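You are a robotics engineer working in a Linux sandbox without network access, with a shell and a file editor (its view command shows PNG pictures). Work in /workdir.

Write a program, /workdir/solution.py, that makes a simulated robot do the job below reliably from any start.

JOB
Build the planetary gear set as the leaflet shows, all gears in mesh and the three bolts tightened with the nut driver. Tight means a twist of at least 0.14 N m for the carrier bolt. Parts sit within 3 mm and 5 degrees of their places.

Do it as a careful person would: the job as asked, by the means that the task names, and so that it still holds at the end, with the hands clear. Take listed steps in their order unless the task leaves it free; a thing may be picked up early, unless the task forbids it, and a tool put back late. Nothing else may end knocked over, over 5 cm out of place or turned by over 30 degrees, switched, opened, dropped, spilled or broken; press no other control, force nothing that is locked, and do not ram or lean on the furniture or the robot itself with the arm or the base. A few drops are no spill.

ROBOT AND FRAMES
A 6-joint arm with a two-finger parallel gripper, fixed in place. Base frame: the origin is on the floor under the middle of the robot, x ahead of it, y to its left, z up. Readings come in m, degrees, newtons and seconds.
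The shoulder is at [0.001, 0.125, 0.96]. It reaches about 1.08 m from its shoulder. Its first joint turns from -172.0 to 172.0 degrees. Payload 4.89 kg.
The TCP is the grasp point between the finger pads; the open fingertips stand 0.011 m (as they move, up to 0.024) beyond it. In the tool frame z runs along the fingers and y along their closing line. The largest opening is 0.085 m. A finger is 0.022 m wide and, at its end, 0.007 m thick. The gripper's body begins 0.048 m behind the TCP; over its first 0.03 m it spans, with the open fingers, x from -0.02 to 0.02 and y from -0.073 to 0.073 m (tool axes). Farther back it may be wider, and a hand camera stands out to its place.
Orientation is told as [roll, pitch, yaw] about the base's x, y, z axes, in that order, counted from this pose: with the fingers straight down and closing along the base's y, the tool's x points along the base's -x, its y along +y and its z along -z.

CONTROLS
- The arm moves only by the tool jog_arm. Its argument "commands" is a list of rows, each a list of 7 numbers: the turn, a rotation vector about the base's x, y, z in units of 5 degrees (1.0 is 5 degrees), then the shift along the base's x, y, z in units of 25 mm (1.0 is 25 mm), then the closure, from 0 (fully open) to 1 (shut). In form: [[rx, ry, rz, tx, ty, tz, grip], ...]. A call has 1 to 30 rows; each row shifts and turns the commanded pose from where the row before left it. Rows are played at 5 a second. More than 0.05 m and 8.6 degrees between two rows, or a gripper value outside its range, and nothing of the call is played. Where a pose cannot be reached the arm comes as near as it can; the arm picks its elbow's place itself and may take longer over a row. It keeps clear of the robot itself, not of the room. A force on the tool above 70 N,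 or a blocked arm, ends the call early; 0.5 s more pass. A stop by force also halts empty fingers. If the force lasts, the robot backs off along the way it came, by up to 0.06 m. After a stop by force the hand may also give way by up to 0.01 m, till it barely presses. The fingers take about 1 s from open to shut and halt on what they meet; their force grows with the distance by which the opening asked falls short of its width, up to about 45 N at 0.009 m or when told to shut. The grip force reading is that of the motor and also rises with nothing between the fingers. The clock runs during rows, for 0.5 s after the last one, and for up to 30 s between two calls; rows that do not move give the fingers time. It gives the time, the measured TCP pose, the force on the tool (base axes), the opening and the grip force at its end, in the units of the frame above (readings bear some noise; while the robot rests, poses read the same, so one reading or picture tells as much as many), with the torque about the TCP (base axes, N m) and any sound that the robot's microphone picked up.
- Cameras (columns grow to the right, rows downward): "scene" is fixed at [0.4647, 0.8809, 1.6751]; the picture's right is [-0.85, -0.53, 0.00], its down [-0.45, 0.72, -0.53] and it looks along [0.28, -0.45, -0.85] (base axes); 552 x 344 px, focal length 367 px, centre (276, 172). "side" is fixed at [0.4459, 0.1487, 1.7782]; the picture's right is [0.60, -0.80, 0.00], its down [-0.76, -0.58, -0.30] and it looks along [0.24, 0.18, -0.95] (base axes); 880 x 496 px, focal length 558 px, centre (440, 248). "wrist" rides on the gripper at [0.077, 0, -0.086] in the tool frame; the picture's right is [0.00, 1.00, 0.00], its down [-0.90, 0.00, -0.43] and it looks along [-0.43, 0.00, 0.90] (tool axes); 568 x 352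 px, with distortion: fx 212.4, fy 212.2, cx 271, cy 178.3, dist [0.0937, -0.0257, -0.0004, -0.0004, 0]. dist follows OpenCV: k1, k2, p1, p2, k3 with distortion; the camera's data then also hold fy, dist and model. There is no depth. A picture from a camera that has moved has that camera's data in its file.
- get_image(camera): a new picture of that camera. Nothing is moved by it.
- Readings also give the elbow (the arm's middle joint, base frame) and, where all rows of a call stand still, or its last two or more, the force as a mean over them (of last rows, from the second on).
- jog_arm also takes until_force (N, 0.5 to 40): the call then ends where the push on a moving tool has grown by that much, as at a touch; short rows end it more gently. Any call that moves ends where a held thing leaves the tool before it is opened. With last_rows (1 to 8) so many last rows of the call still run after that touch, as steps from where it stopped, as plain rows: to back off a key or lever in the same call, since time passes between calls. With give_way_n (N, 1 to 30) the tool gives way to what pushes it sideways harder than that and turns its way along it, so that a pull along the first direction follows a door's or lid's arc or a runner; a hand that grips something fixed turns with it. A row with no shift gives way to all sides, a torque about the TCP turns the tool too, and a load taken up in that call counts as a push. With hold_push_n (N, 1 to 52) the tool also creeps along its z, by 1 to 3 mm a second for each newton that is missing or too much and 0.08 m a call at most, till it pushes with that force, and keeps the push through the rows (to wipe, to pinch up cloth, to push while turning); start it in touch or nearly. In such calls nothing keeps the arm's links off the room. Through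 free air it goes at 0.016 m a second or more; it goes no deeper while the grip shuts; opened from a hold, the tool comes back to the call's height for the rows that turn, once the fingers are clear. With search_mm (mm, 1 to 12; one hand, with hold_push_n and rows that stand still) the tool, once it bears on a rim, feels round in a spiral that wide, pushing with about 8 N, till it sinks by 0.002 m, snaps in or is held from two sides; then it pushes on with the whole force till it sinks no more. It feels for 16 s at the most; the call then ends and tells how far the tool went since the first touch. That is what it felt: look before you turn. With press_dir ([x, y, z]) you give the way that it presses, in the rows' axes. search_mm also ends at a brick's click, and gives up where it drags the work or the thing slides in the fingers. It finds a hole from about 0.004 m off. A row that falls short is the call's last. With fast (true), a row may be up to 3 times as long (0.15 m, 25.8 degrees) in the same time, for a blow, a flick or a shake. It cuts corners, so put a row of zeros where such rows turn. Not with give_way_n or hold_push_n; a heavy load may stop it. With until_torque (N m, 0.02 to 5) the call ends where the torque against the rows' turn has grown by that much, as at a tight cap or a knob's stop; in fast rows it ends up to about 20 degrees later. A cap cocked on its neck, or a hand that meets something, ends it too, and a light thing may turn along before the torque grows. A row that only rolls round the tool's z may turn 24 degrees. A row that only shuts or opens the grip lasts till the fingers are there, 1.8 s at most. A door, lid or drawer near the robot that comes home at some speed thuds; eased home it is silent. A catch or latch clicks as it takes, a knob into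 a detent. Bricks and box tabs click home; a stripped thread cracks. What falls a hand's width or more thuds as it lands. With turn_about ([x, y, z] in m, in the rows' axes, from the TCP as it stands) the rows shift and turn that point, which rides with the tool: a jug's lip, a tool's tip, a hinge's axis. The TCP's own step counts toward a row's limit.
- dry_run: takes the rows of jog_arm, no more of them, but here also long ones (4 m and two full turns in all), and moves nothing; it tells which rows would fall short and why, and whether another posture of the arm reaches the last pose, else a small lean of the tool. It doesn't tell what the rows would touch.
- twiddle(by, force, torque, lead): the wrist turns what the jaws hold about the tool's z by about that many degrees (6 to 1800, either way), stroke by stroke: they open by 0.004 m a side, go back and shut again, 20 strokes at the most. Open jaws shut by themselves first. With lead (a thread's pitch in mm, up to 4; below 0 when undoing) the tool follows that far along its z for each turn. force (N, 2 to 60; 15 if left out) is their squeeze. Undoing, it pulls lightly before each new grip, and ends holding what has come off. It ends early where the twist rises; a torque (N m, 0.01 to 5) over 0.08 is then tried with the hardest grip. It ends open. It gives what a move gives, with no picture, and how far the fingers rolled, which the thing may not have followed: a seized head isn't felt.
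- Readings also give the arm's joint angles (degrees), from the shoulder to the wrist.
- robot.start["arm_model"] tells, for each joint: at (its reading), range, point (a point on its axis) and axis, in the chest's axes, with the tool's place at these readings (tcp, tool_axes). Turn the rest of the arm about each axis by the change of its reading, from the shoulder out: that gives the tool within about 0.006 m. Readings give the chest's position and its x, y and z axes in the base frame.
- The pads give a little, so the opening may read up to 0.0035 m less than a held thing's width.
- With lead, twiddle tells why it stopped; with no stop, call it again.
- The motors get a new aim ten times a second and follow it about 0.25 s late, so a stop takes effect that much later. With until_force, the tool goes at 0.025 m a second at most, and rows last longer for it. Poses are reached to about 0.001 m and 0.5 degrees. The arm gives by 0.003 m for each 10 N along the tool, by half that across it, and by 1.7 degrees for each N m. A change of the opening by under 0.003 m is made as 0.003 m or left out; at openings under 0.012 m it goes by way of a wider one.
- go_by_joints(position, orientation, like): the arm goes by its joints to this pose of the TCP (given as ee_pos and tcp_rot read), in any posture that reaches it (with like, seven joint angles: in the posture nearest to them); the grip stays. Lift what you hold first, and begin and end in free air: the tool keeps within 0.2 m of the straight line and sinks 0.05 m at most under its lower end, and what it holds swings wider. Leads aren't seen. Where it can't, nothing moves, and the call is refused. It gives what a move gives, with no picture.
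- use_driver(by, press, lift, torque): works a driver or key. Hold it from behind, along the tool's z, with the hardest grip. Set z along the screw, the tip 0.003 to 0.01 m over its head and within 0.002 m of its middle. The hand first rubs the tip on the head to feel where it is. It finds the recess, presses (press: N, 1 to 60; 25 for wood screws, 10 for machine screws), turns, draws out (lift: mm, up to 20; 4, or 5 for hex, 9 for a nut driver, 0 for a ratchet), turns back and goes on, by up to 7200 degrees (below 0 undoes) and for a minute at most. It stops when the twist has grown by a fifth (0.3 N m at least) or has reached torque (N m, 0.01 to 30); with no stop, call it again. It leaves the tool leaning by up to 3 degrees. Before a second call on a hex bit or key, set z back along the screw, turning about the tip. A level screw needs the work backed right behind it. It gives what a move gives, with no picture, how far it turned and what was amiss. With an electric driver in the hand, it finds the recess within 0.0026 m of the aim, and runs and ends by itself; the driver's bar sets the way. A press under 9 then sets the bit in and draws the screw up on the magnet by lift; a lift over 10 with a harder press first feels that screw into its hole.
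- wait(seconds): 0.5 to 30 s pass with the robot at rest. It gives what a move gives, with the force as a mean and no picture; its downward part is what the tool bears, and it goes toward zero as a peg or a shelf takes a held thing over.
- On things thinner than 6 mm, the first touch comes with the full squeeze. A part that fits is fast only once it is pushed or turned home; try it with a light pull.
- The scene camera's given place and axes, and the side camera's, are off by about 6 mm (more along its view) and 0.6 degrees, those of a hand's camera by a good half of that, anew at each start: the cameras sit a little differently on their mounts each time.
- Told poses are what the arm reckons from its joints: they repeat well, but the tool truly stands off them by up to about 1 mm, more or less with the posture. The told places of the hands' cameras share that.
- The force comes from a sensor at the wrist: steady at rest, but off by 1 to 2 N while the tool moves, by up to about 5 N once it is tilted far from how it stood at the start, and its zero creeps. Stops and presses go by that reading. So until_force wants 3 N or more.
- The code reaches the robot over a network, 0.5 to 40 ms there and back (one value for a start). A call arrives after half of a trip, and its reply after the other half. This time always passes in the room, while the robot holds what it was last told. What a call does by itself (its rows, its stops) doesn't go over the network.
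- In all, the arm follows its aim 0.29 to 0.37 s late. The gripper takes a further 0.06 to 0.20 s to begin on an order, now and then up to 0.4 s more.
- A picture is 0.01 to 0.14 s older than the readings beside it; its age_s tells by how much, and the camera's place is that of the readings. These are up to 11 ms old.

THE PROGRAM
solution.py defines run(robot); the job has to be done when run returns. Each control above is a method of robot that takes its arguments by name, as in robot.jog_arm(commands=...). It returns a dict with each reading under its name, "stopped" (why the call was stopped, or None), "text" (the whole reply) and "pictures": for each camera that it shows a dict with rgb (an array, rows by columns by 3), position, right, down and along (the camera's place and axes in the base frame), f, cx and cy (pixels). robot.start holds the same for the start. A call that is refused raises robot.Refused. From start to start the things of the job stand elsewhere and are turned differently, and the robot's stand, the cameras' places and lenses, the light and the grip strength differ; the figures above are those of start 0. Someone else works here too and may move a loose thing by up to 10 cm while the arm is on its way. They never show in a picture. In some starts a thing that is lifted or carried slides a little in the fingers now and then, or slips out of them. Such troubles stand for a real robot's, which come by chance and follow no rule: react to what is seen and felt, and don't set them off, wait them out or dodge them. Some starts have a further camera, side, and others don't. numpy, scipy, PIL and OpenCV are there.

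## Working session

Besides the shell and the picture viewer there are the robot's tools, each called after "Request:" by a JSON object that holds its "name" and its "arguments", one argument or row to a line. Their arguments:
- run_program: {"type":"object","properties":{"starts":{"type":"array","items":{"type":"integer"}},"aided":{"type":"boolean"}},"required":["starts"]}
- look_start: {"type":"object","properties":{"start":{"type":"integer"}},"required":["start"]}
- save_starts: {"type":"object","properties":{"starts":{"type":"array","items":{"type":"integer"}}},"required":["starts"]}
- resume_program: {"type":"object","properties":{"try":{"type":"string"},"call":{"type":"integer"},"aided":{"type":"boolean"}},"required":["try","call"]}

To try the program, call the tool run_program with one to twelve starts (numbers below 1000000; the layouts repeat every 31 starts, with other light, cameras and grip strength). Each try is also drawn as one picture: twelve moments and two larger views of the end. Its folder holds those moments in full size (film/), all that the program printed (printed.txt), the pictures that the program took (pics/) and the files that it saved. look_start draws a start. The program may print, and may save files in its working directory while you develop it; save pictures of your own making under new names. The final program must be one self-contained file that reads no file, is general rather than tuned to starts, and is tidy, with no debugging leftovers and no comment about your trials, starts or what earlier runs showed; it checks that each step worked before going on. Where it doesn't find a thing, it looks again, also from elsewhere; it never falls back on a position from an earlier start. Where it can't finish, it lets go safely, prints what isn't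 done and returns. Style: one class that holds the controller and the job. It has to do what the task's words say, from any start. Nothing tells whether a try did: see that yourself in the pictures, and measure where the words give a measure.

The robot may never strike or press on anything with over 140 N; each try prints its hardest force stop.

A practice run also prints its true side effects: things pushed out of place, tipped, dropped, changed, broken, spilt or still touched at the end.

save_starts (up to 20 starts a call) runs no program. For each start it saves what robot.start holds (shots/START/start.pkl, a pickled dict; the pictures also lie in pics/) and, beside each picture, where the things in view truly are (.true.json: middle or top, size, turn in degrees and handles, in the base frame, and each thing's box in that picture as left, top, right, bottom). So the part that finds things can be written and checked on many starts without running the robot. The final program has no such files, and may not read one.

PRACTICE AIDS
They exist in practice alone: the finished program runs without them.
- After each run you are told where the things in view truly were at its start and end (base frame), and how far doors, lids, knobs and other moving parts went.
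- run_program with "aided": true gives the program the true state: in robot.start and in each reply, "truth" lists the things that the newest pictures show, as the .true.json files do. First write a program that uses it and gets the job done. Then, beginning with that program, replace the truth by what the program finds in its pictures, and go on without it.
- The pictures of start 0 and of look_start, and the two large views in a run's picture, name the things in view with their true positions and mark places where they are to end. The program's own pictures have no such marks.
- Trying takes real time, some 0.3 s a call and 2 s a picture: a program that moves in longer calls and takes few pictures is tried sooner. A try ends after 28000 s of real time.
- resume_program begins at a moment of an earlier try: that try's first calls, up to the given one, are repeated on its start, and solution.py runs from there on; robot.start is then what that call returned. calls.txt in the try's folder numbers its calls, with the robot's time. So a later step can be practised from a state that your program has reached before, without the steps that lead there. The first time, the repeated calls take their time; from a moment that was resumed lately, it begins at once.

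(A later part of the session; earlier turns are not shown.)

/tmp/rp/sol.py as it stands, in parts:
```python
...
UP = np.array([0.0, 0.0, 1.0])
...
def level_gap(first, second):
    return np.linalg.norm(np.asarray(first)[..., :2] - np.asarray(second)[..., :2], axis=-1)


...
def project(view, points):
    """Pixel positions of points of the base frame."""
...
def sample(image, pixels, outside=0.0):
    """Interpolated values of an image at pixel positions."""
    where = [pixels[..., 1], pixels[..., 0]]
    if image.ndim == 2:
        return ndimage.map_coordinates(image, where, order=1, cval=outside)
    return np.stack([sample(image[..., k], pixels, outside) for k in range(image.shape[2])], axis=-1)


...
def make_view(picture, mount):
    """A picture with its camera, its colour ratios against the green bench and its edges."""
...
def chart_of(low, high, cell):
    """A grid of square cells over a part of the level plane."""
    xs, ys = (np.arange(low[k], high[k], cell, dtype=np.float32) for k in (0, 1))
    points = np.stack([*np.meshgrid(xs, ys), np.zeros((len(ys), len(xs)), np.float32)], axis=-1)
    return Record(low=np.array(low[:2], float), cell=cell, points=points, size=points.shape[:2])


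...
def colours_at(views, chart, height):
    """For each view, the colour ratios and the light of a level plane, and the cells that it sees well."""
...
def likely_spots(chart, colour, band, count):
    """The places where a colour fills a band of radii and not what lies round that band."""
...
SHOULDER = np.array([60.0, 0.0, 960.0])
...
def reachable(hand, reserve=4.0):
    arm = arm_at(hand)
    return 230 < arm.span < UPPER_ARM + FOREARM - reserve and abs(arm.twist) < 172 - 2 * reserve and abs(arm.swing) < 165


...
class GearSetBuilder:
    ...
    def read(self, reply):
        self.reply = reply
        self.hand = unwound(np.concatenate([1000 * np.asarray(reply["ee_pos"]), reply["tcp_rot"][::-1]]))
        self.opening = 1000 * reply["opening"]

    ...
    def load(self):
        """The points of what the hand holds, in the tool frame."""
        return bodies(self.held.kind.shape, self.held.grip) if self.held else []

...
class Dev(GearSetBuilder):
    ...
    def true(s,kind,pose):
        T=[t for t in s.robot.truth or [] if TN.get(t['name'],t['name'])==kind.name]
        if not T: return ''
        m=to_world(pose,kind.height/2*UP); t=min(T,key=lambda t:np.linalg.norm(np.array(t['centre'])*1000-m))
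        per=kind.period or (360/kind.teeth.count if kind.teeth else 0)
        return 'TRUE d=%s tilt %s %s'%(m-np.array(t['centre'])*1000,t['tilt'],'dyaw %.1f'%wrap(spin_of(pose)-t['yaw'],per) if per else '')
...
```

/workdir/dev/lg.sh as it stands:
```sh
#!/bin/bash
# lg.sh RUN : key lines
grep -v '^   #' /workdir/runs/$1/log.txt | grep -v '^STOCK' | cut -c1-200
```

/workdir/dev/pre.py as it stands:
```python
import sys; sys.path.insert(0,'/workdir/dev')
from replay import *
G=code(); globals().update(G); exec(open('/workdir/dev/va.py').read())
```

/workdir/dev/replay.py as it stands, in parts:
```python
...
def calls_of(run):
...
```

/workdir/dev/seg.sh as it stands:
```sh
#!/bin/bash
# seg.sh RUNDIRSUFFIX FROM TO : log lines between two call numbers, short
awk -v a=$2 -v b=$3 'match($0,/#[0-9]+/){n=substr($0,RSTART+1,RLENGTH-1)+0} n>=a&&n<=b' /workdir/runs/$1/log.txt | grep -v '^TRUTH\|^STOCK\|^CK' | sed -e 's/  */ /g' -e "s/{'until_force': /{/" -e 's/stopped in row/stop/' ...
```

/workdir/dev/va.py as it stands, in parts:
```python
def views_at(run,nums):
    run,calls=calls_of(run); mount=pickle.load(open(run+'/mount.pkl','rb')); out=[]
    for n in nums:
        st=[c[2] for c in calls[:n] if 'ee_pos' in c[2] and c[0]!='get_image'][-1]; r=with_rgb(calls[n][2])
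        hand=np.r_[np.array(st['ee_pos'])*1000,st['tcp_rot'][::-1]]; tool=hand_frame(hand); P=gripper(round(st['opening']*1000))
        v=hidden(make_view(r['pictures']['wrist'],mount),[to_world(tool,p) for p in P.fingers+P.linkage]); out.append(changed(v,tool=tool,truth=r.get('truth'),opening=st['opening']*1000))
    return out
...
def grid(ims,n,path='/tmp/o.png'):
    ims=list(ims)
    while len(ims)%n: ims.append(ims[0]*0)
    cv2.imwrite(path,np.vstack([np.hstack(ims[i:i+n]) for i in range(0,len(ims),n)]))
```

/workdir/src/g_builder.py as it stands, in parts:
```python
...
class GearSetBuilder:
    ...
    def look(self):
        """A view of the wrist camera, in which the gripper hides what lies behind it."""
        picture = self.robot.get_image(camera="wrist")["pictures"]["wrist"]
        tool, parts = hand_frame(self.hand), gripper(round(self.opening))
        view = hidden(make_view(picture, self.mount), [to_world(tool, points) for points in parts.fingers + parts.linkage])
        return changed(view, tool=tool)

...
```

View /tmp/o.png

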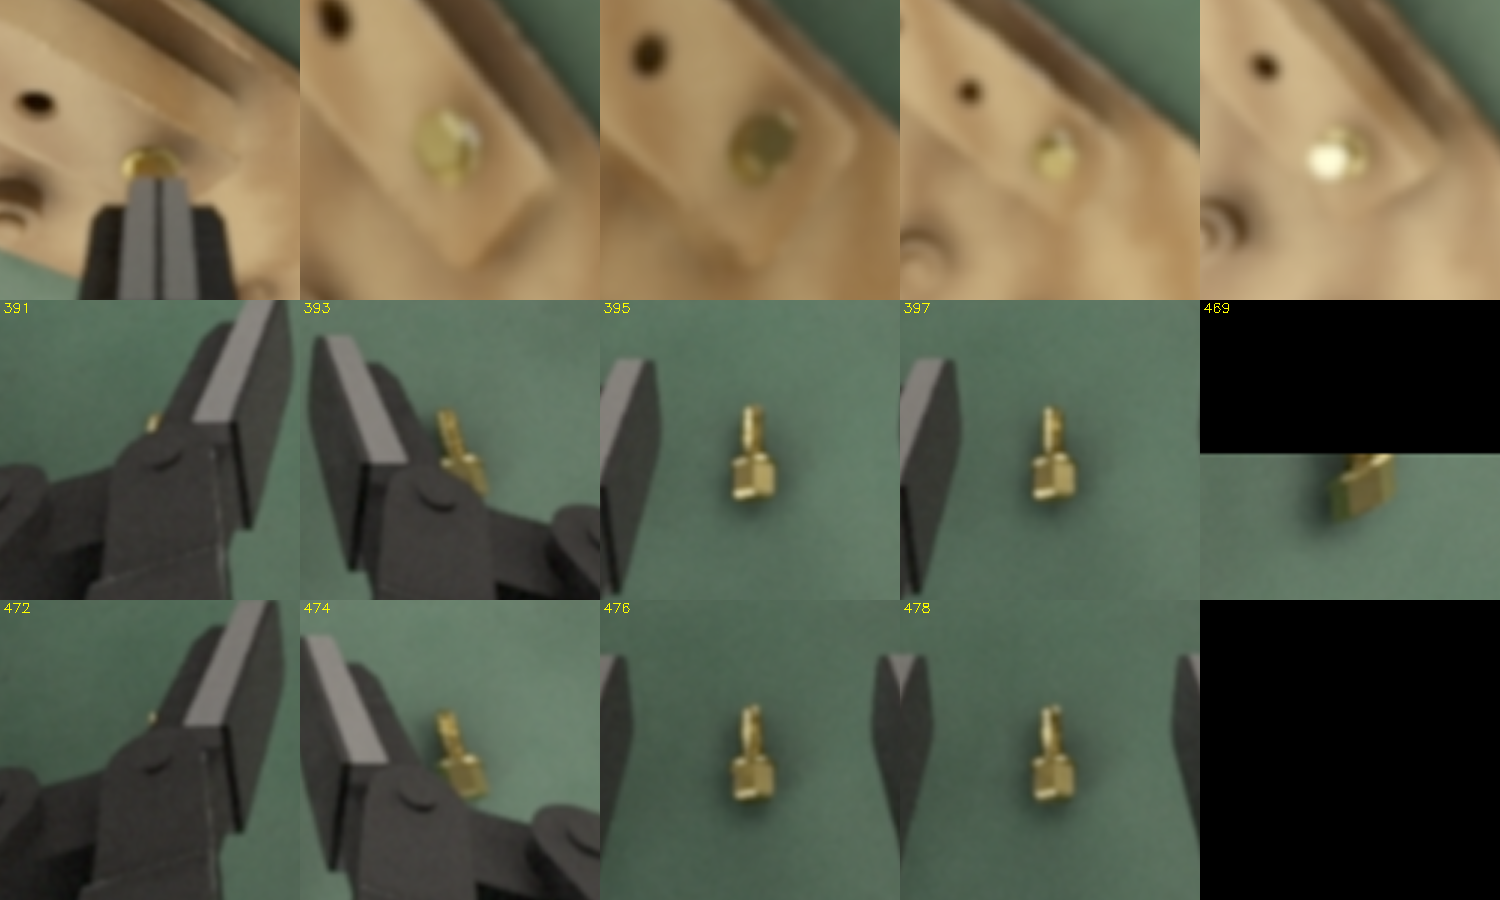

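```bash
cd /workdir; dev/seg.sh 025_start2 555 573 190; dev/lg.sh 025_start2 | awk '/#572/,0' | grep -v 'TRUTH' | cut -c1-190 | head -40; grep -a STOCK runs/025_start2/log.txt | tail -5 | cut -c1-400
```

```text
 #555 2 [708. 276.6 882. ] [-125.7 0.1 -0.1] F [0.1, 0.7, -1.3] M [-0.06, 0.01, 0.02] op 28.8 32.3 
 #556 17 [708.2 276.6 882.4] [174.2 -0.1 0.1] F [0.1, 0.6, -0.8] M [-0.06, 0.0, 0.02] op 28.8 31.8 
 #557 30 {'hold_push_n': 12.0, 'until_torque': 0.1} [707.4 276.5 873.1] [-125.8 -0.3 -0.7] F [-5.2, 0.2, 10.0] M [-0.14, 0.51, 0.04] op 28.8 31.5 
STROKE #557 False level 7.4 [708.5 276.86 865.7 ] real 2193s
GRIP #558 nut driver [ 0.59 -0.15 93.83] change [0. 0. 0.] [0. 0. 0.] score 0.30 
 #559 2 [708.5 276.4 883. ] [-125.8 -0.1 0. ] F [0.3, 0.6, -1.0] M [-0.05, 0.02, 0.01] op 28.8 32.0 
 #560 17 [708.9 276.4 883.3] [174.2 0.2 -0.1] F [0.4, 1.0, -0.6] M [-0.12, 0.05, 0.01] op 28.8 31.4 
 #561 30 {'hold_push_n': 12.0, 'until_torque': 0.1} [707.5 276.3 871.4] [-116.1 -0.4 -0.9] F [0.3, 1.2, 1.3] M [-0.02, 0.02, 0.02] op 28.8 31.6 stop 30: the torque grew by the amount asked 
 #562 3 {6} [707.3 276.3 866.2] [-115.9 -0.4 -0.9] F [0.2, 1.2, 0.2] M [-0.09, 0.05, 0.04] op 28.8 31.6 stop 3: FORCE 
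 #563 3 [707.2 276.4 866.2] [-118.8 -0.5 -0.8] F [-0.6, 1.2, 0.4] M [-0.13, -0.03, 0.13] op 28.8 32.2 
 #564 3 [707.1 276.5 866.2] [-121.7 -0.5 -0.8] F [-0.6, 1.1, 0.2] M [-0.11, 0.0, 0.15] op 28.8 31.5 
 #565 3 [707.1 276.2 866.2] [-124.6 -0.4 -0.9] F [-1.0, 2.0, 0.3] M [-0.08, -0.06, 0.2] op 28.8 32.0 
 #566 3 [706.9 276.4 866.1] [-127.5 -0.5 -0.7] F [-0.5, 1.9, 0.4] M [-0.17, 0.0, 0.2] op 28.8 32.2 
 #567 3 [706.9 276.5 866.1] [-130.9 -0.6 -0.7] F [-1.6, 2.1, 0.1] M [-0.19, 0.0, 0.22] op 28.8 31.5 
 #568 3 [707. 276.3 866.1] [-133.7 -0.6 -0.8] F [-0.9, 1.8, 0.2] M [-0.14, -0.02, 0.25] op 28.8 31.4 
 #569 3 [706.8 276.2 866.1] [-136.4 -0.4 -0.8] F [-1.8, 2.9, 0.5] M [-0.25, 0.02, 0.37] op 28.8 32.2 
 #570 2 [707.3 276.3 866. ] [-134.1 -0.6 -1. ] F [-0.2, 1.1, 0.4] M [-0.06, 0.07, 0.03] op 28.8 31.9 
STROKE #570 True level 0.3 [708.5 276.86 865.7 ] real 2308s
 #571 3 [707.3 276.4 890.9] [-134.1 -0.6 -0.9] F [0.6, 0.5, -0.9] M [-0.04, 0.07, 0.02] op 28.8 31.6 
 #572 21 [758. 0. 895.6] [-55.9 0.1 0. ] F [-0.1, 1.7, 0.4] M [-0.21, -0.02, 0.02] op 0.0 17.1 stop 13: the held thing left the tool 
TROUBLE #572 RuntimeError('the nut driver slipped out of the fingers') in ['put_driver_back', 'stand_driver', 'views_over', 'look_from', 'travel', 'follow', 'play']
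TROUBLE #572 RuntimeError('the nut driver slipped out of the fingers') in ['put_driver_back', 'stand_driver', 'views_over', 'look_from', 'travel', 'follow', 'play']
ODD #575 {'heard': 'thud'}
MEASURE #613 nut driver 0.53 [646.55 120.28 757.04] moved [ 0.09 -0.05  3.08] lean 84.1 spin -11.7 
PICK #613 nut driver raise cost 100.9 [652.62 116.04 768.03 -34.94  60.     0.  ] 42
GRIP #622 nut driver [28.69 -0.06 88.95] change [0. 0. 0.] [0. 0. 0.] score 0.28 
MEASURE #622 driver's stand 0.80 [ 727.06 -142.19  753.37] moved [0.32 0.16 2.12] lean 0.0 spin 55.1 
INSERT #624 nut driver lowerings 1 left -1.3
TROUBLE #627 RuntimeError('the nut driver is not where it was seen') in ['put_driver_back', 'take', 'put_down', 'stand_driver', 'measure', 'measure']
MEASURE #671 nut driver 0.71 [969.4   16.72 756.75] moved [-1.71 -0.09  1.47] lean 85.0 spin -56.7 
PICK #671 nut driver move cost 201.1 [968.28  18.36 769.81 -55.82   0.     0.  ] 42
MEASURE #685 nut driver 0.48 [880.32   7.9  756.48] moved [ 0.32 -2.1  -0.23] lean 85.7 spin -88.4 
PICK #685 nut driver raise cost 101.8 [880.7    0.51 767.52 -87.08  60.     0.  ] 42
GRIP #694 nut driver [30.71  0.1  88.27] change [0. 0. 0.] [0. 0. 0.] score 0.24 
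MEASURE #694 driver's stand 0.80 [ 726.95 -142.02  753.37] moved [-0.02  0.41  1.2 ] lean 0.0 spin 54.6 
INSERT #696 nut driver lowerings 1 left -1.6
ODD #698 {'heard': 'thud'}
TROUBLE #699 RuntimeError('the nut driver is not where it was seen') in ['put_driver_back', 'take', 'put_down', 'stand_driver', 'measure', 'measure']
MEASURE #738 nut driver 0.52 [653.33  -3.67 756.9 ] moved [-0.78 -0.72  1.51] lean 84.5 spin 8.4 
PICK #738 nut driver raise cost 120.4 [656.95  -2.46 772.48  18.36  46.     0.  ] 42
GRIP #747 nut driver [43.17  0.08 81.8 ] change [0. 0. 0.] [0. 0. 0.] score -0.03 
MEASURE #747 driver's stand 0.74 [ 726.35 -141.81  753.37] moved [-0.8   0.46  1.8 ] lean 0.0 spin 56.8 
INSERT #834 nut driver lowerings 21 left 25.5
TROUBLE #834 RuntimeError("the nut driver doesn't go into its seat") in ['put_driver_back', 'take', 'put_down', 'stand_driver', 'insert', 'insert']
GRIP #841 nut driver [43.17  0.08 81.8 ] change [0. 0. 0.] [0. 0. 0.] score -0.12 
MEASURE #841 driver's stand 0.52 [ 725.82 -142.08  753.37] moved [-0.53 -0.27  0.  ] lean 0.0 spin 54.8 
INSERT #857 nut driver lowerings 5 left -0.1
TROUBLE #902 RuntimeError('the nut driver is not where it was seen') in ['put_driver_back', 'take', 'approach', 'measure', 'measure']
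TROUBLE #946 RuntimeError('the nut driver is not where it was seen') in ['put_driver_back', 'take', 'approach', 'measure', 'measure']
END real 2755s cpu 192s
STOCK #606 15 views; wooden block 0.82 [662 468 754] L0; carrier 0.58 [672 254 757] L0; nut driver 0.54 [646 120 754] L86; driver's stand 0.80 [ 727 -142  751] L0; thrust bearing 0.89 [627  21 744] L0
STOCK #665 17 views; wooden block 0.81 [663 469 754] L0; carrier 0.59 [672 254 756] L0; nut driver 0.56 [971  17 755] L85; driver's stand 0.79 [ 727 -142  752] L0; thrust bearing 0.96 [627  21 744] L0
STOCK #733 15 views; wooden block 0.82 [662 468 754] L0; carrier 0.59 [672 253 756] L0; nut driver 0.48 [654  -3 755] L86; driver's stand 0.79 [ 727 -142  752] L0; thrust bearing 0.90 [626  24 744] L0
STOCK #894 16 views; wooden block 0.83 [663 468 754] L0; carrier 0.59 [672 254 758] L0; nut driver 0.33 [ 510 -494  755] L85; driver's stand 0.81 [ 729 -144  752] L0; thrust bearing 0.89 [625  23 744] L0
STOCK #938 16 views; wooden block 0.80 [662 468 754] L0; carrier 0.57 [672 254 757] L0; nut driver 0.40 [ 511 -494  756] L84; driver's stand 0.80 [ 729 -144  752] L0; thrust bearing 0.94 [625  23 744] L0
```

```bash
cd /workdir; dev/lg.sh 025_start13 | awk '/#509/,0' | grep -v 'TRUTH\|STROKE' | cut -c1-170 | awk 'NR<8 || NR>24' | head -14; grep -a STOCK runs/025_start13/log.txt | sed -n '2p;$p' | cut -c1-700; dev/seg.sh 025_start13 845 860 200
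```

```text
SITS #509 bolt True 0.48 gap 0.9 
CONFIRM #509 bolt 15 TRUE d=[-0.06 -0.99 -0.54] tilt 0  real 1209s
CK 509
ODD #510 {'stops so far': '1, the hardest at 70 N'}
ODD #511 {'stops so far': '1, the hardest at 70 N'}
ODD #513 {'stops so far': '1, the hardest at 70 N'}
MEASURE #514 nut driver 0.70 [ 954.7  -170.81  823.96] moved [-1.44  0.1   1.44] lean 0.0 spin 0.0 
ODD #531 {'stops so far': '1, the hardest at 70 N'}
ODD #532 {'stops so far': '1, the hardest at 70 N'}
ODD #533 {'stops so far': '1, the hardest at 70 N'}
ODD #534 {'stops so far': '1, the hardest at 70 N'}
ODD #536 {'stops so far': '1, the hardest at 70 N'}
GRIP #537 nut driver [ 0.35  0.46 95.64] change [0.  0.  4.5] [0. 0. 0.] score 0.27 
MEASURE #537 carrier 0.61 [846.39 142.48 756.46] moved [-0.2  -0.16  0.  ] lean 0.0 spin 72.6 TRUE d=[-0.61 -0.52 -0.54] tilt 0 dyaw 1.6
STOCK #44 15 views; wooden block 0.82 [685 336 753] L0; carrier plate 0.84 [900 306 749] L0; carrier 0.78 [848 143 757] L0; ring gear 0.76 [ 833 -148  756] L0; nut driver 0.71 [ 956 -171  823] L0; driver's stand 0.45 [ 955 -171  752] L0; thrust bearing 0.92 [ 730 -298  744] L0; planet gear 0.87 [658   2 748] L0; planet gear 0.79 [ 602 -126  747] L0; planet gear 0.77 [ 626 -340  748] L0; sun gear 0.73 [766 -13 754] L0; bronze washer 0.88 [711 361 759] L0; bronze washer 0.87 [709 409 759] L0; bronze washer 0.86 [713 313 758] L0; bronze washer 0.81 [715 265 758] L0; needle bearing 0.83 [589 289 749] L0; needle bearing 0.81 [574 236 749] L0; needle bearing 0.76 [813 404 750] L0; bolt 0.45 [871 4
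STOCK #845 16 views; wooden block 0.84 [681 338 753] L0; carrier 0.62 [847 143 757] L0; driver's stand 0.82 [ 956 -171  752] L0; thrust bearing 0.92 [ 730 -298  744] L0
TROUBLE #845 RuntimeError('the hand has no room to seat the nut driver') in ['<lambda>', 'recover', 'put_down', 'stand_driver', 'way_to_seat']
TROUBLE #847 RuntimeError('the hand has no room to seat the nut driver') in ['<lambda>', 'put_down', 'stand_driver', 'way_to_seat']
Traceback (most recent call last):
 File "solution.py", line 1622, in g
 try: return f()
 ~^^
 File "solution.py", line 1517, in <lambda>
 if self.held and self.attempt(lambda: self.held and self.put_down()) and self.held:
 ~~~~~~~~~~~~~^^
 File "solution.py", line 1242, in put_down
 return self.stand_driver()
 ~~~~~~~~~~~~~~~~~^^
 File "solution.py", line 1229, in stand_driver
 goal = self.way_to_seat(stand, frame(ORIGIN), [-spin_of(stand.pose)] if self.held.purpose == FIT else np.arange(0, 360, 10))
 File "solution.py", line 1285, in way_to_seat
 raise RuntimeError(f"the hand has no room to seat the {self.held.kind.name}")
RuntimeError: the hand has no room to seat the nut driver

During handling of the above exception, another exception occurred:

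Traceback (most recent call last):
 File "solution.py", line 1669, in run
 try: main(d)
 ~~~~^^^
 File "solution.py", line 1674, in main
 def main(d): d.build()
 ~~~~~~~^^
 File "solution.py", line 1532, in build
 self.withdraw()
 ~~~~~~~~~~~~~^^
 File "solution.py", line 1517, in withdraw
 if self.held and self.attempt(lambda: self.held and self.put_down()) and self.held:
 ~~~~~~~~~~~~^^^^^^^^^^^^^^^^^^^^^^^^^^^^^^^^^^^^^^^
 File "solution.py", line 1632, in attempt
 r=super().attempt(wrapped(step))
 File "solution.py", line 1509, in attempt
 step()
 ~~~~^^
 File "solution.py", line 1628, in g
 if s.troubles>MAXT: raise SystemError('too many troubles')
 ^^^^^^^^^^^^^^^^^^^^^^^^^^^^^^^^^^^^^^
SystemError: too many troubles

END real 2851s cpu 215s
```

```bash
cd /workdir; cat > /tmp/a.py <<'E'
exec(open('/workdir/dev/pre.py').read())
import json,glob
for s in range(31):
    T=[]
    for f in glob.glob('/workdir/shots/%d/pics/*.true.json'%s)+glob.glob('/workdir/shots/%d/*.true.json'%s):
        j=json.load(open(f)); T+=j if isinstance(j,list) else j.get('things',[])
    st=[t for t in T if t['name']=='tool block']; ca=[t for t in T if t['name']=='planet carrier']
    print(s,[ (np.round(np.array(t['centre'])*1000),round(level_gap(np.array(t['centre'])*1000,SHOULDER))) for t in st[:1]+ca[:1]])
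for r in (880,900,912,920,930):
    print(r,[max([z for z in range(760,1000,2) if reachable(np.array([60+r,0,z,0,0,0.]),res)] or [0]) for res in (4,0)])
E
python3 /tmp/a.py; grep -a 'PICK.*driver' runs/025_start13/log.txt; grep -a 'GRIP.*driver' runs/025_start13/log.txt | sed 's/  */ /g' | cut -c1-90 | awk 'NR%4==1'; grep -a -m1 -B6 'stops so far' runs/025_start13/log.txt | cut -c1-220;  grep -a -m1 -B6 'stops so far' runs/025_start9/log.txt | cut -c1-220; grep -a -m1 -B3 "stops so far': '2" runs/025_start9/log.txt | cut -c1-220; grep -a -m1 -B3 "stops so far': '3" runs/025_start9/log.txt | cut -c1-220
```

```text
0 [(array([804., 344., 757.]), 820)]
1 [(array([680., 369., 757.]), 721)]
2 [(array([670., 254., 757.]), 661)]
3 [(array([783., 262., 757.]), 769)]
4 [(array([693., 433., 757.]), 767)]
5 [(array([649., 415., 757.]), 721)]
6 [(array([ 573., -591.,  757.]), 783)]
7 [(array([668., 349., 757.]), 701)]
8 [(array([751., 272., 757.]), 743)]
9 [(array([705., 354., 757.]), 736)]
10 [(array([831., 316., 757.]), 833)]
11 [(array([630., 337., 757.]), 662)]
12 [(array([608., 335., 757.]), 642)]
13 [(array([848., 143., 757.]), 801)]
14 [(array([674., 384., 757.]), 724)]
15 [(array([606., 268., 757.]), 608)]
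16 [(array([671., 390., 757.]), 725)]
17 [(array([688., 382., 757.]), 735)]
18 [(array([580., 590., 757.]), 786)]
19 [(array([582., 319., 757.]), 612)]
20 [(array([799., 274., 757.]), 788)]
21 [(array([588., 382., 757.]), 652)]
22 [(array([629., 367., 757.]), 677)]
23 [(array([692., 286., 757.]), 694)]
24 [(array([634., 395., 757.]), 697)]
25 [(array([755., 235., 757.]), 734)]
26 [(array([582., 374., 757.]), 642)]
27 [(array([768., 229., 757.]), 744)]
28 [(array([642., 323., 757.]), 666)]
29 [(array([621., 225., 757.]), 604)]
30 [(array([708., 341., 757.]), 732)]
880 [978, 990]
900 [910, 926]
912 [850, 872]
920 [784, 822]
930 [0, 0]
PICK #514 nut driver move cost 208.5 [ 954.35 -170.73  829.5   -12.     -8.      0.  ] 42
PICK #528 nut driver fit cost 0.0 [ 849.53 -179.53  830.2   -12.89    0.      0.  ] 42
GRIP #537 nut driver [ 0.35 0.46 95.64] change [0. 0. 4.5] [0. 0. 0.] score 0.27 
GRIP #553 nut driver [ 0.35 0.46 94.64] change [ 0. 0. -0.5] [0. 0. 0.] score 0.24 
GRIP #582 nut driver [ 0.35 0.46 94.14] change [ 0. 0. -0.5] [0. 0. 0.] score 0.20 
GRIP #598 nut driver [ 0.35 0.46 92.64] change [0. 0. 0.5] [0. 0. 0.] score 0.18 
GRIP #637 nut driver [ 0.35 0.46 93.64] change [0. 0. 0.] [0. 0. 0.] score 0.30 
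GRIP #653 nut driver [ 0.35 0.46 92.14] change [0. 0. 0.] [0. 0. 0.] score 0.21 
   #59 jog 3  t=149 [714.6 265.3 792.2] [60.3 -0.1  0.2] F [-0.2, 0.5, -0.3] M [-0.08, -0.01, -0.02] op 29.6 34.9    
   #60 jog 15  t=153 [904.9 123.6 819.3] [-18.4   0.    0.3] F [-0.5, 0.7, -0.2] M [-0.09, -0.08, -0.04] op 29.6 34.8    
   #62 jog 7  t=156 [848.1 142.6 809.7] [-18.4   0.    0.3] F [0.1, 0.5, -0.1] M [-0.06, -0.03, -0.03] op 29.6 34.5    
GRIP #63 bronze washer [-0.56  0.09 20.24] change [-0.67  0.09  0.  ] [0. 0. 0.] score 0.94 TRUE d=[ 0.7  -0.39 -1.53] tilt 0 
MEASURE #63 carrier 0.69 [847.85 142.98 756.46] moved [ 0.29  0.1  -0.36] lean 0.0 spin 71.2 TRUE d=[-0.15 -0.02 -0.54] tilt 0 dyaw 0.2
   #64 jog 2  t=157 [847.7 143.4 786.9] [-18.4   0.    0.3] F [-0.1, 0.5, 0.3] M [-0.04, -0.04, -0.03] op 29.6 34.4    
ODD #65 {'stops so far': '1, the hardest at 70 N'}
   #59 jog 7  t=149 [704.6 354.6 808.8] [43.5  0.   0. ] F [-1.5, -0.3, 0.0] M [0.03, -0.22, -0.02] op 30.1 29.1    
GRIP #60 bronze washer [-0.34  0.06 20.05] change [-0.88  0.05  0.  ] [0. 0. 0.] score 0.91 TRUE d=[ 0.81  0.88 -1.25] tilt 0 
MEASURE #60 carrier 0.65 [704.46 354.33 756.55] moved [-0.14  0.14  0.06] lean 0.0 spin 15.1 TRUE d=[-0.54  0.33 -0.45] tilt 0 dyaw 0.1
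   #61 jog 2  t=150 [704.  353.7 786.9] [43.5  0.   0. ] F [0.0, -0.8, 0.2] M [0.12, 0.0, 0.03] op 30.1 28.4    
   #62 jog 5 {'until_force': 8} t=152 [704.6 354.2 773.4] [43.5  0.   0. ] F [-0.7, 0.1, 0.4] M [0.0, -0.1, -0.02] op 30.1 28.3    
INSERT #62 bronze washer lowerings 1 left -0.7
ODD #63 {'stops so far': '1, the hardest at 70 N'}
   #80 jog 2  t=178 [743.8 364.7 797.7] [43.   0.1 -0.3] F [-0.6, -0.2, -0.5] M [0.04, -0.1, 0.01] op 30.1 28.8    
ODD #81 {'stops so far': '1, the hardest at 70 N'}
   #81 jog 2  t=179 [742.5 364.3 796.6] [43.   0.1 -0.3] F [-0.3, -0.2, 0.2] M [0.04, -0.04, 0.01] op 30.1 28.7    
ODD #82 {'stops so far': '2, the hardest at 70 N'}
ODD #101 {'stops so far': '2, the hardest at 70 N'}
   #101 jog 9 {'until_force': 8} t=210 [673.7 383.1 773.4] [105.3   0.1  -0.3] F [0.0, -1.0, 1.1] M [0.15, 0.0, 0.0] op 29.1 29.0    
INSERT #101 bronze washer lowerings 1 left -1.1
ODD #102 {'stops so far': '3, the hardest at 70 N'}
```

```bash
cd /workdir; dev/seg.sh 025_start2 612 627 150; cat > /tmp/a.py <<'E'
exec(open('/workdir/dev/pre.py').read())
vs=views_at('025_start2',[613,622,627,694,747,841])
grid([np.clip(v.image[:,:,::-1],0,255).astype(np.uint8) for v in vs],2)
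E
python3 /tmp/a.py
```

```text
 #612 7 [652.3 116.6 810.3] [-33.8 59.9 0.2] F [2.1, 1.6, 2.8] M [-0.32, -0.11, 0.25] op 50.5 0.1 
MEASURE #613 nut driver 0.53 [646.55 120.28 757.04] moved [ 0.09 -0.05 3.08] lean 84.1 spin -11.7 
PICK #613 nut driver raise cost 100.9 [652.62 116.04 768.03 -34.94 60. 0. ] 42
 #614 1 [652.3 116.5 810.3] [-33.8 59.9 0.2] F [2.2, 1.6, 2.7] M [-0.33, -0.08, 0.27] op 42.5 0.2 
 #615 2 [652.2 116.4 810.2] [-34.8 59.9 0.1] F [2.2, 1.9, 2.6] M [-0.33, -0.06, 0.3] op 42.5 0.0 
 #616 14 {5.0} [652.2 116.5 767.9] [-34.8 59.9 0.2] F [2.1, 2.1, 3.2] M [-0.4, -0.13, 0.33] op 42.5 0.1 
 #617 1 [652.2 116.5 768.1] [-34.8 59.9 0.2] F [2.5, 2.4, 3.6] M [-0.41, -0.13, 0.36] op 30.1 31.7 
 #618 3 [652.2 116.4 783. ] [-34.8 59.9 0.1] F [2.0, 2.3, 1.4] M [-0.33, -0.03, 0.32] op 30.1 32.2 
 #619 18 [ 775.8 -149.1 895.9] [ -7.5 -24.2 -0.1] F [0.1, 1.2, -0.1] M [-0.14, 0.07, -0.02] op 30.1 31.2 
 #621 6 [ 716.2 -141.1 885.9] [ -7.5 -24.2 -0.1] F [0.4, 0.4, 0.4] M [-0.01, 0.13, 0.03] op 30.1 32.1 
GRIP #622 nut driver [28.69 -0.06 88.95] change [0. 0. 0.] [0. 0. 0.] score 0.28 
MEASURE #622 driver's stand 0.80 [ 727.06 -142.19 753.37] moved [0.32 0.16 2.12] lean 0.0 spin 55.1 
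 #623 2 [ 716.9 -140.9 857.1] [ -7.5 -24.2 -0.1] F [0.3, 0.6, 0.6] M [-0.04, 0.11, 0.03] op 30.1 32.1 
 #624 9 {8} [ 717.5 -141.2 831.5] [ -7.5 -24.2 -0.1] F [0.2, 1.0, 0.5] M [-0.1, 0.1, 0.0] op 30.1 30.8 
INSERT #624 nut driver lowerings 1 left -1.3
 #625 1 [ 717.4 -141.2 831.6] [ -7. -24.2 -0.1] F [0.2, 0.9, 1.2] M [-0.08, 0.1, 0.01] op 41.8 0.0 
 #626 6 [ 716.8 -140.9 891.9] [ -7. -24.2 -0.1] F [0.1, 0.8, 0.3] M [-0.08, 0.03, -0.01] op 41.8 0.0 
TROUBLE #627 RuntimeError('the nut driver is not where it was seen') in ['put_driver_back', 'take', 'put_down', 'stand_driver', 'measure', 'measure']
```

View /tmp/o.png

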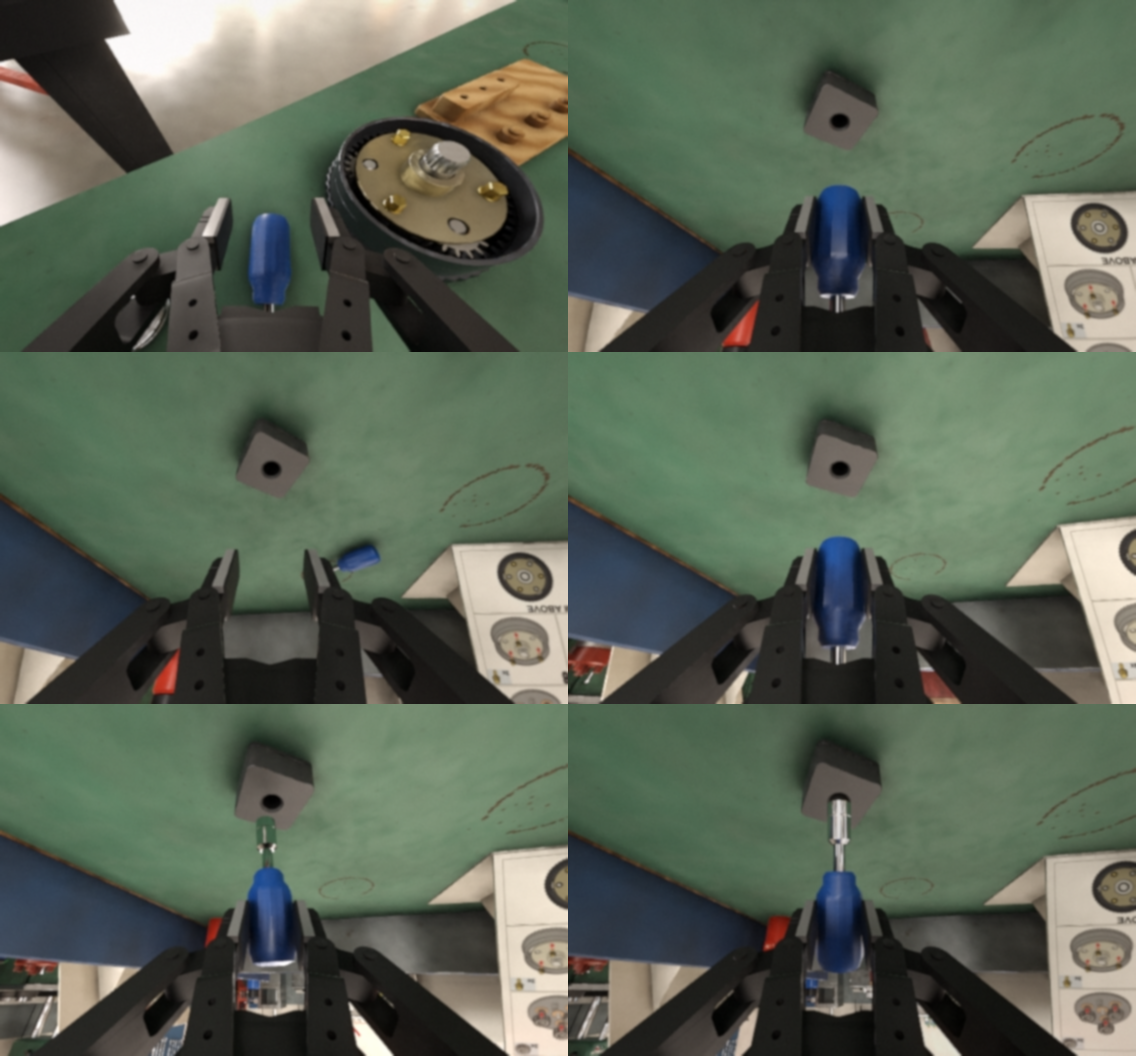

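```bash
cd /workdir; grep -a '^   #6[2-4] \|^   #8[1-3] \|^   #10[1-3] ' runs/025_start9/log.txt | sed 's/  */ /g' | cut -c1-260; grep -a '^   #6[4-7] ' runs/025_start13/log.txt | sed 's/  */ /g'| cut -c1-260; cat > /tmp/a.py <<'E'
exec(open('/workdir/dev/pre.py').read())
r,c=calls_of('025_start9'); print(c[63][2]['text'][:900]); print(c[63][1])
E
python3 /tmp/a.py; grep -ac 'stops so far' runs/02[345]_start*/log.txt | grep -v ':0'
```

```text
 #62 jog 5 {'until_force': 8} t=152 [704.6 354.2 773.4] [43.5 0. 0. ] F [-0.7, 0.1, 0.4] M [0.0, -0.1, -0.02] op 30.1 28.3 
 #63 jog 1 t=152 [704.3 353.9 773. ] [43.6 0.1 0.1] F [-0.7, -0.9, 0.0] M [0.12, -0.08, 0.0] op 38.7 0.1 stopped in row 1: the force on the tool passed its limit at 70 N (the readings are from after the stop) 
 #64 jog 5 t=154 [704. 354.3 818.1] [43.6 0.1 0.1] F [-0.7, -0.7, -0.9] M [0.11, -0.1, -0.02] op 36.5 0.1 
 #81 jog 2 t=179 [742.5 364.3 796.6] [43. 0.1 -0.3] F [-0.3, -0.2, 0.2] M [0.04, -0.04, 0.01] op 30.1 28.7 
 #82 jog 9 {'until_force': 8} t=181 [742.6 364.6 773.4] [43. 0.1 -0.3] F [-0.6, -0.6, -0.5] M [0.09, -0.08, 0.0] op 30.1 28.7 stopped in row 9: the force on the tool passed its limit at 70 N (the readings are from after the stop) 
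 #83 jog 1 t=182 [742.8 364.7 773.3] [43. 0.1 -0.3] F [-0.1, -0.6, -0.8] M [0.08, -0.01, 0.01] op 36.8 0.1 
 #101 jog 9 {'until_force': 8} t=210 [673.7 383.1 773.4] [105.3 0.1 -0.3] F [0.0, -1.0, 1.1] M [0.15, 0.0, 0.0] op 29.1 29.0 
 #102 jog 1 t=211 [673.4 383. 773.1] [105.3 0.1 -0.2] F [-1.5, 0.0, -0.7] M [0.01, -0.2, 0.02] op 29.4 0.7 stopped in row 1: the force on the tool passed its limit at 70 N (the readings are from after the stop) 
 #103 jog 5 t=213 [673.3 382.8 818. ] [105.3 0.1 -0.2] F [0.2, -1.2, -1.1] M [0.17, 0.02, -0.01] op 34.9 0.0 
 #64 jog 2 t=157 [847.7 143.4 786.9] [-18.4 0. 0.3] F [-0.1, 0.5, 0.3] M [-0.04, -0.04, -0.03] op 29.6 34.4 
 #65 jog 5 {'until_force': 8} t=159 [847.2 143.3 773.5] [-18.4 0.1 0.3] F [-0.4, 0.5, 0.2] M [-0.06, -0.11, -0.02] op 29.6 34.9 stopped in row 5: the force on the tool passed its limit at 70 N (the readings are from after the stop) 
 #66 jog 1 t=160 [847.4 143.3 773.2] [-18.4 0. 0.3] F [-0.1, 0.7, 0.1] M [-0.12, -0.04, -0.01] op 36.0 0.1 
 #67 jog 5 t=162 [847.5 143.2 818.4] [-18.4 0. 0.3] F [-0.1, 0.4, -0.5] M [-0.06, -0.02, -0.04] op 36.4 0.0 
time: 152.2
ee_pos: [0.7043, 0.3539, 0.773]
tcp_rot: [0.1, 0.1, 43.6]
contact_force: [-0.7, -0.9, 0.0]
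mean force: [-4.72, -2.96, 20.58]
moment: [0.12, -0.08, 0.0]
opening: 0.0387
grasp_force: 0.1
joint angles: [18.3, 46.8, 0.0, 80.1, 126.8, 90.0, -25.3]
elbow: [0.3519, 0.104, 1.251]
joints allow a turn about the tool's z of: [200.0, -150.0]
chest position: [-0.0, -0.0002, 0.9601]
chest axes: [[1.0, 0.0, 0.0], [0.0, 1.0, 0.0], [0.0, 0.0, 1.0]]
stops so far: 1, the hardest at 70 N
stopped in row 1: the force on the tool passed its limit at 70 N (the readings are from after the stop); the commanded pose is now the measured one
{'commands': [[0.0, 0.0, 0.0, 0.0, 0.0, 0.0, 0.575294117647059]]}
runs/023_start10/log.txt:2
runs/025_start13/log.txt:552
runs/025_start9/log.txt:420
```

```bash
cd /workdir; cat > /tmp/a.py <<'E'
exec(open('/workdir/dev/pre.py').read())
for s in range(31):
    st=pickle.load(open('/workdir/shots/%d/start.pkl'%s,'rb')); out=[]
    for cam in ('scene','side','wrist'):
        if cam not in st['pictures']: continue
        v=make_view(st['pictures'][cam],np.zeros(6)); ch=chart_of((300,-900),(1200,900),3)
        (red,blue,light,seen),=colours_at([v],ch,825)
        px=project(v,ch.points+825*UP); ok=sample(v.clear,px)>.9
        m=np.clip((blue-red-0.4)/0.3,0,1)*ok
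        sp=likely_spots(ch,m.astype(np.float32),(0,18),1)
        out+=[(cam,p[:2].round(),round(level_gap(p,SHOULDER))) for p in sp]
    print(s,out)
E
python3 /tmp/a.py; for f in runs/02[345]_start*/log.txt; do echo $f $(grep -a -m1 STOCK $f | grep -o "driver's stand [^;]*"); done | sed 's/runs.//;s/.log.txt//' | awk '{print $1,$5,$6,$7}' | tr '\n' ';'
```

```text
0 [('scene', array([795., -42.]), 736), ('side', array([765.,  -9.]), 705), ('wrist', array([738.,  15.]), 678)]
1 [('scene', array([909.,  24.]), 849), ('side', array([870.,  72.]), 813), ('wrist', array([822.,  90.]), 767)]
2 [('scene', array([ 756., -195.]), 723), ('side', array([ 717., -132.]), 670), ('wrist', array([ 741., -153.]), 698)]
3 [('scene', array([ 810., -150.]), 765), ('side', array([ 768., -105.]), 716)]
4 [('scene', array([693.,  45.]), 635), ('side', array([702.,  57.]), 645), ('wrist', array([696.,  57.]), 639)]
5 [('scene', array([738., -12.]), 678), ('side', array([696.,  66.]), 639), ('wrist', array([693.,  48.]), 635)]
6 [('scene', array([ 300., -831.]), 865), ('side', array([ 300., -831.]), 865), ('wrist', array([ 300., -843.]), 876)]
7 [('scene', array([690., -57.]), 633), ('side', array([681., -45.]), 623), ('wrist', array([672., -51.]), 614)]
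8 [('scene', array([774., -45.]), 715), ('side', array([771., -51.]), 713), ('wrist', array([342., 114.]), 304)]
9 [('scene', array([876.,   0.]), 816), ('side', array([879.,   3.]), 819), ('wrist', array([381., -75.]), 330)]
10 [('scene', array([780., -24.]), 720), ('side', array([792., -24.]), 732), ('wrist', array([756.,   6.]), 696)]
11 [('scene', array([915.,  39.]), 856), ('side', array([879.,  66.]), 822), ('wrist', array([360., 222.]), 373)]
12 [('scene', array([780.,  18.]), 720), ('side', array([762.,   9.]), 702), ('wrist', array([783., -12.]), 723)]
13 [('scene', array([ 336., -693.]), 746), ('side', array([ 945., -165.]), 900), ('wrist', array([ 960., -177.]), 917)]
14 [('scene', array([648.,  15.]), 588), ('side', array([648.,  30.]), 589), ('wrist', array([330., 171.]), 320)]
15 [('scene', array([ 729., -135.]), 682), ('side', array([702., -78.]), 647), ('wrist', array([708., -84.]), 653)]
16 [('scene', array([ 321., -441.]), 512), ('side', array([750.,  39.]), 691), ('wrist', array([ 453., -336.]), 517)]
17 [('scene', array([879.,  21.]), 819), ('side', array([867.,  42.]), 808), ('wrist', array([876.,  30.]), 817)]
18 [('scene', array([876., 390.]), 904), ('side', array([828., 399.]), 865), ('wrist', array([ 645., -126.]), 598)]
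19 [('scene', array([915., -81.]), 859), ('side', array([867., -36.]), 808), ('wrist', array([894., -36.]), 835)]
20 [('scene', array([ 882., -105.]), 829), ('side', array([879., -63.]), 821), ('wrist', array([906., -75.]), 849)]
21 [('scene', array([ 300., -648.]), 691), ('side', array([ 408., -360.]), 501), ('wrist', array([555.,  27.]), 496)]
22 [('scene', array([798.,  27.]), 738), ('side', array([795.,  66.]), 738)]
23 [('scene', array([834., -30.]), 775), ('side', array([837., -24.]), 777), ('wrist', array([876., -60.]), 818)]
24 [('scene', array([ 513., -363.]), 580), ('side', array([702.,  36.]), 643), ('wrist', array([732.,   6.]), 672)]
25 [('scene', array([ 783., -246.]), 764), ('side', array([ 777., -165.]), 736)]
26 [('scene', array([846., -51.]), 788), ('side', array([813.,  -9.]), 753), ('wrist', array([375., 216.]), 382)]
27 [('scene', array([837., -90.]), 782), ('side', array([837., -90.]), 782), ('wrist', array([381., 114.]), 341)]
28 [('scene', array([708.,  12.]), 648), ('side', array([729., -18.]), 669), ('wrist', array([345.,  96.]), 301)]
29 [('scene', array([672., -87.]), 618), ('side', array([684., -66.]), 627), ('wrist', array([675., -75.]), 620)]
30 [('scene', array([789., 144.]), 743), ('side', array([795., 129.]), 746), ('wrist', array([786., 153.]), 742)]
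023_start0 [770 -14 754];023_start1 [874 60 753];023_start10 [781 -16 752];023_start13 [ 953 -171;023_start14 [644 24 754];023_start19 [875 -44 755];023_start2 [ 723 -137;023_start21   ;023_start28 [730 -15 750];023_start4 [697 63 752];023_start5 [707 55 754];023_start7 [678 -49 751];024_start10 [780 -18 753];024_start13 [ 954 -171;024_start2   ;025_start10 [779 -17 752];025_start11 [879 68 751];025_start12 [764 7 750];025_start13 [ 955 -174;025_start15 [702 -80 755];025_start16 [748 30 754];025_start2 [ 724 -140;025_start3 [ 772 -104;025_start6 [ 304 -843;025_start7 [679 -49 750];025_start8 [772 -53 752];025_start9 [874 0 753];
```

```bash
cd /workdir; cat > /tmp/a.py <<'E'
exec(open('/workdir/dev/pre.py').read())
r,calls=calls_of('025_start2')
def pics(a,b): return [n for n in range(a,b+1) if calls[n][0]=='get_image' and 'wrist' in calls[n][2]['pictures']]
ims=[]
for nums,p in ((pics(607,613),[646,120,757]),(pics(666,671),[969,17,757]),(pics(679,685),[880,8,757]),(pics(734,738),[653,-4,757]),(pics(895,902),[510,-494,756])):
    for n,v in zip(nums,views_at('025_start2',nums)):
        c=project(v,np.array(p,float)); half=110; k=300/2/half
        a=cv2.warpAffine(v.image[:,:,::-1].copy(),np.array([[1/k,0,c[0]-half],[0,1/k,c[1]-half]]),(300,300),flags=cv2.INTER_CUBIC|cv2.WARP_INVERSE_MAP)
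        a=(255*(np.clip(a,0,255)/255.)**0.7).astype(np.uint8); cv2.putText(a,str(n),(3,12),0,.45,(0,255,255),1); ims.append(a)
grid(ims,5)
E
python3 /tmp/a.py
```

```text
(no output)
```

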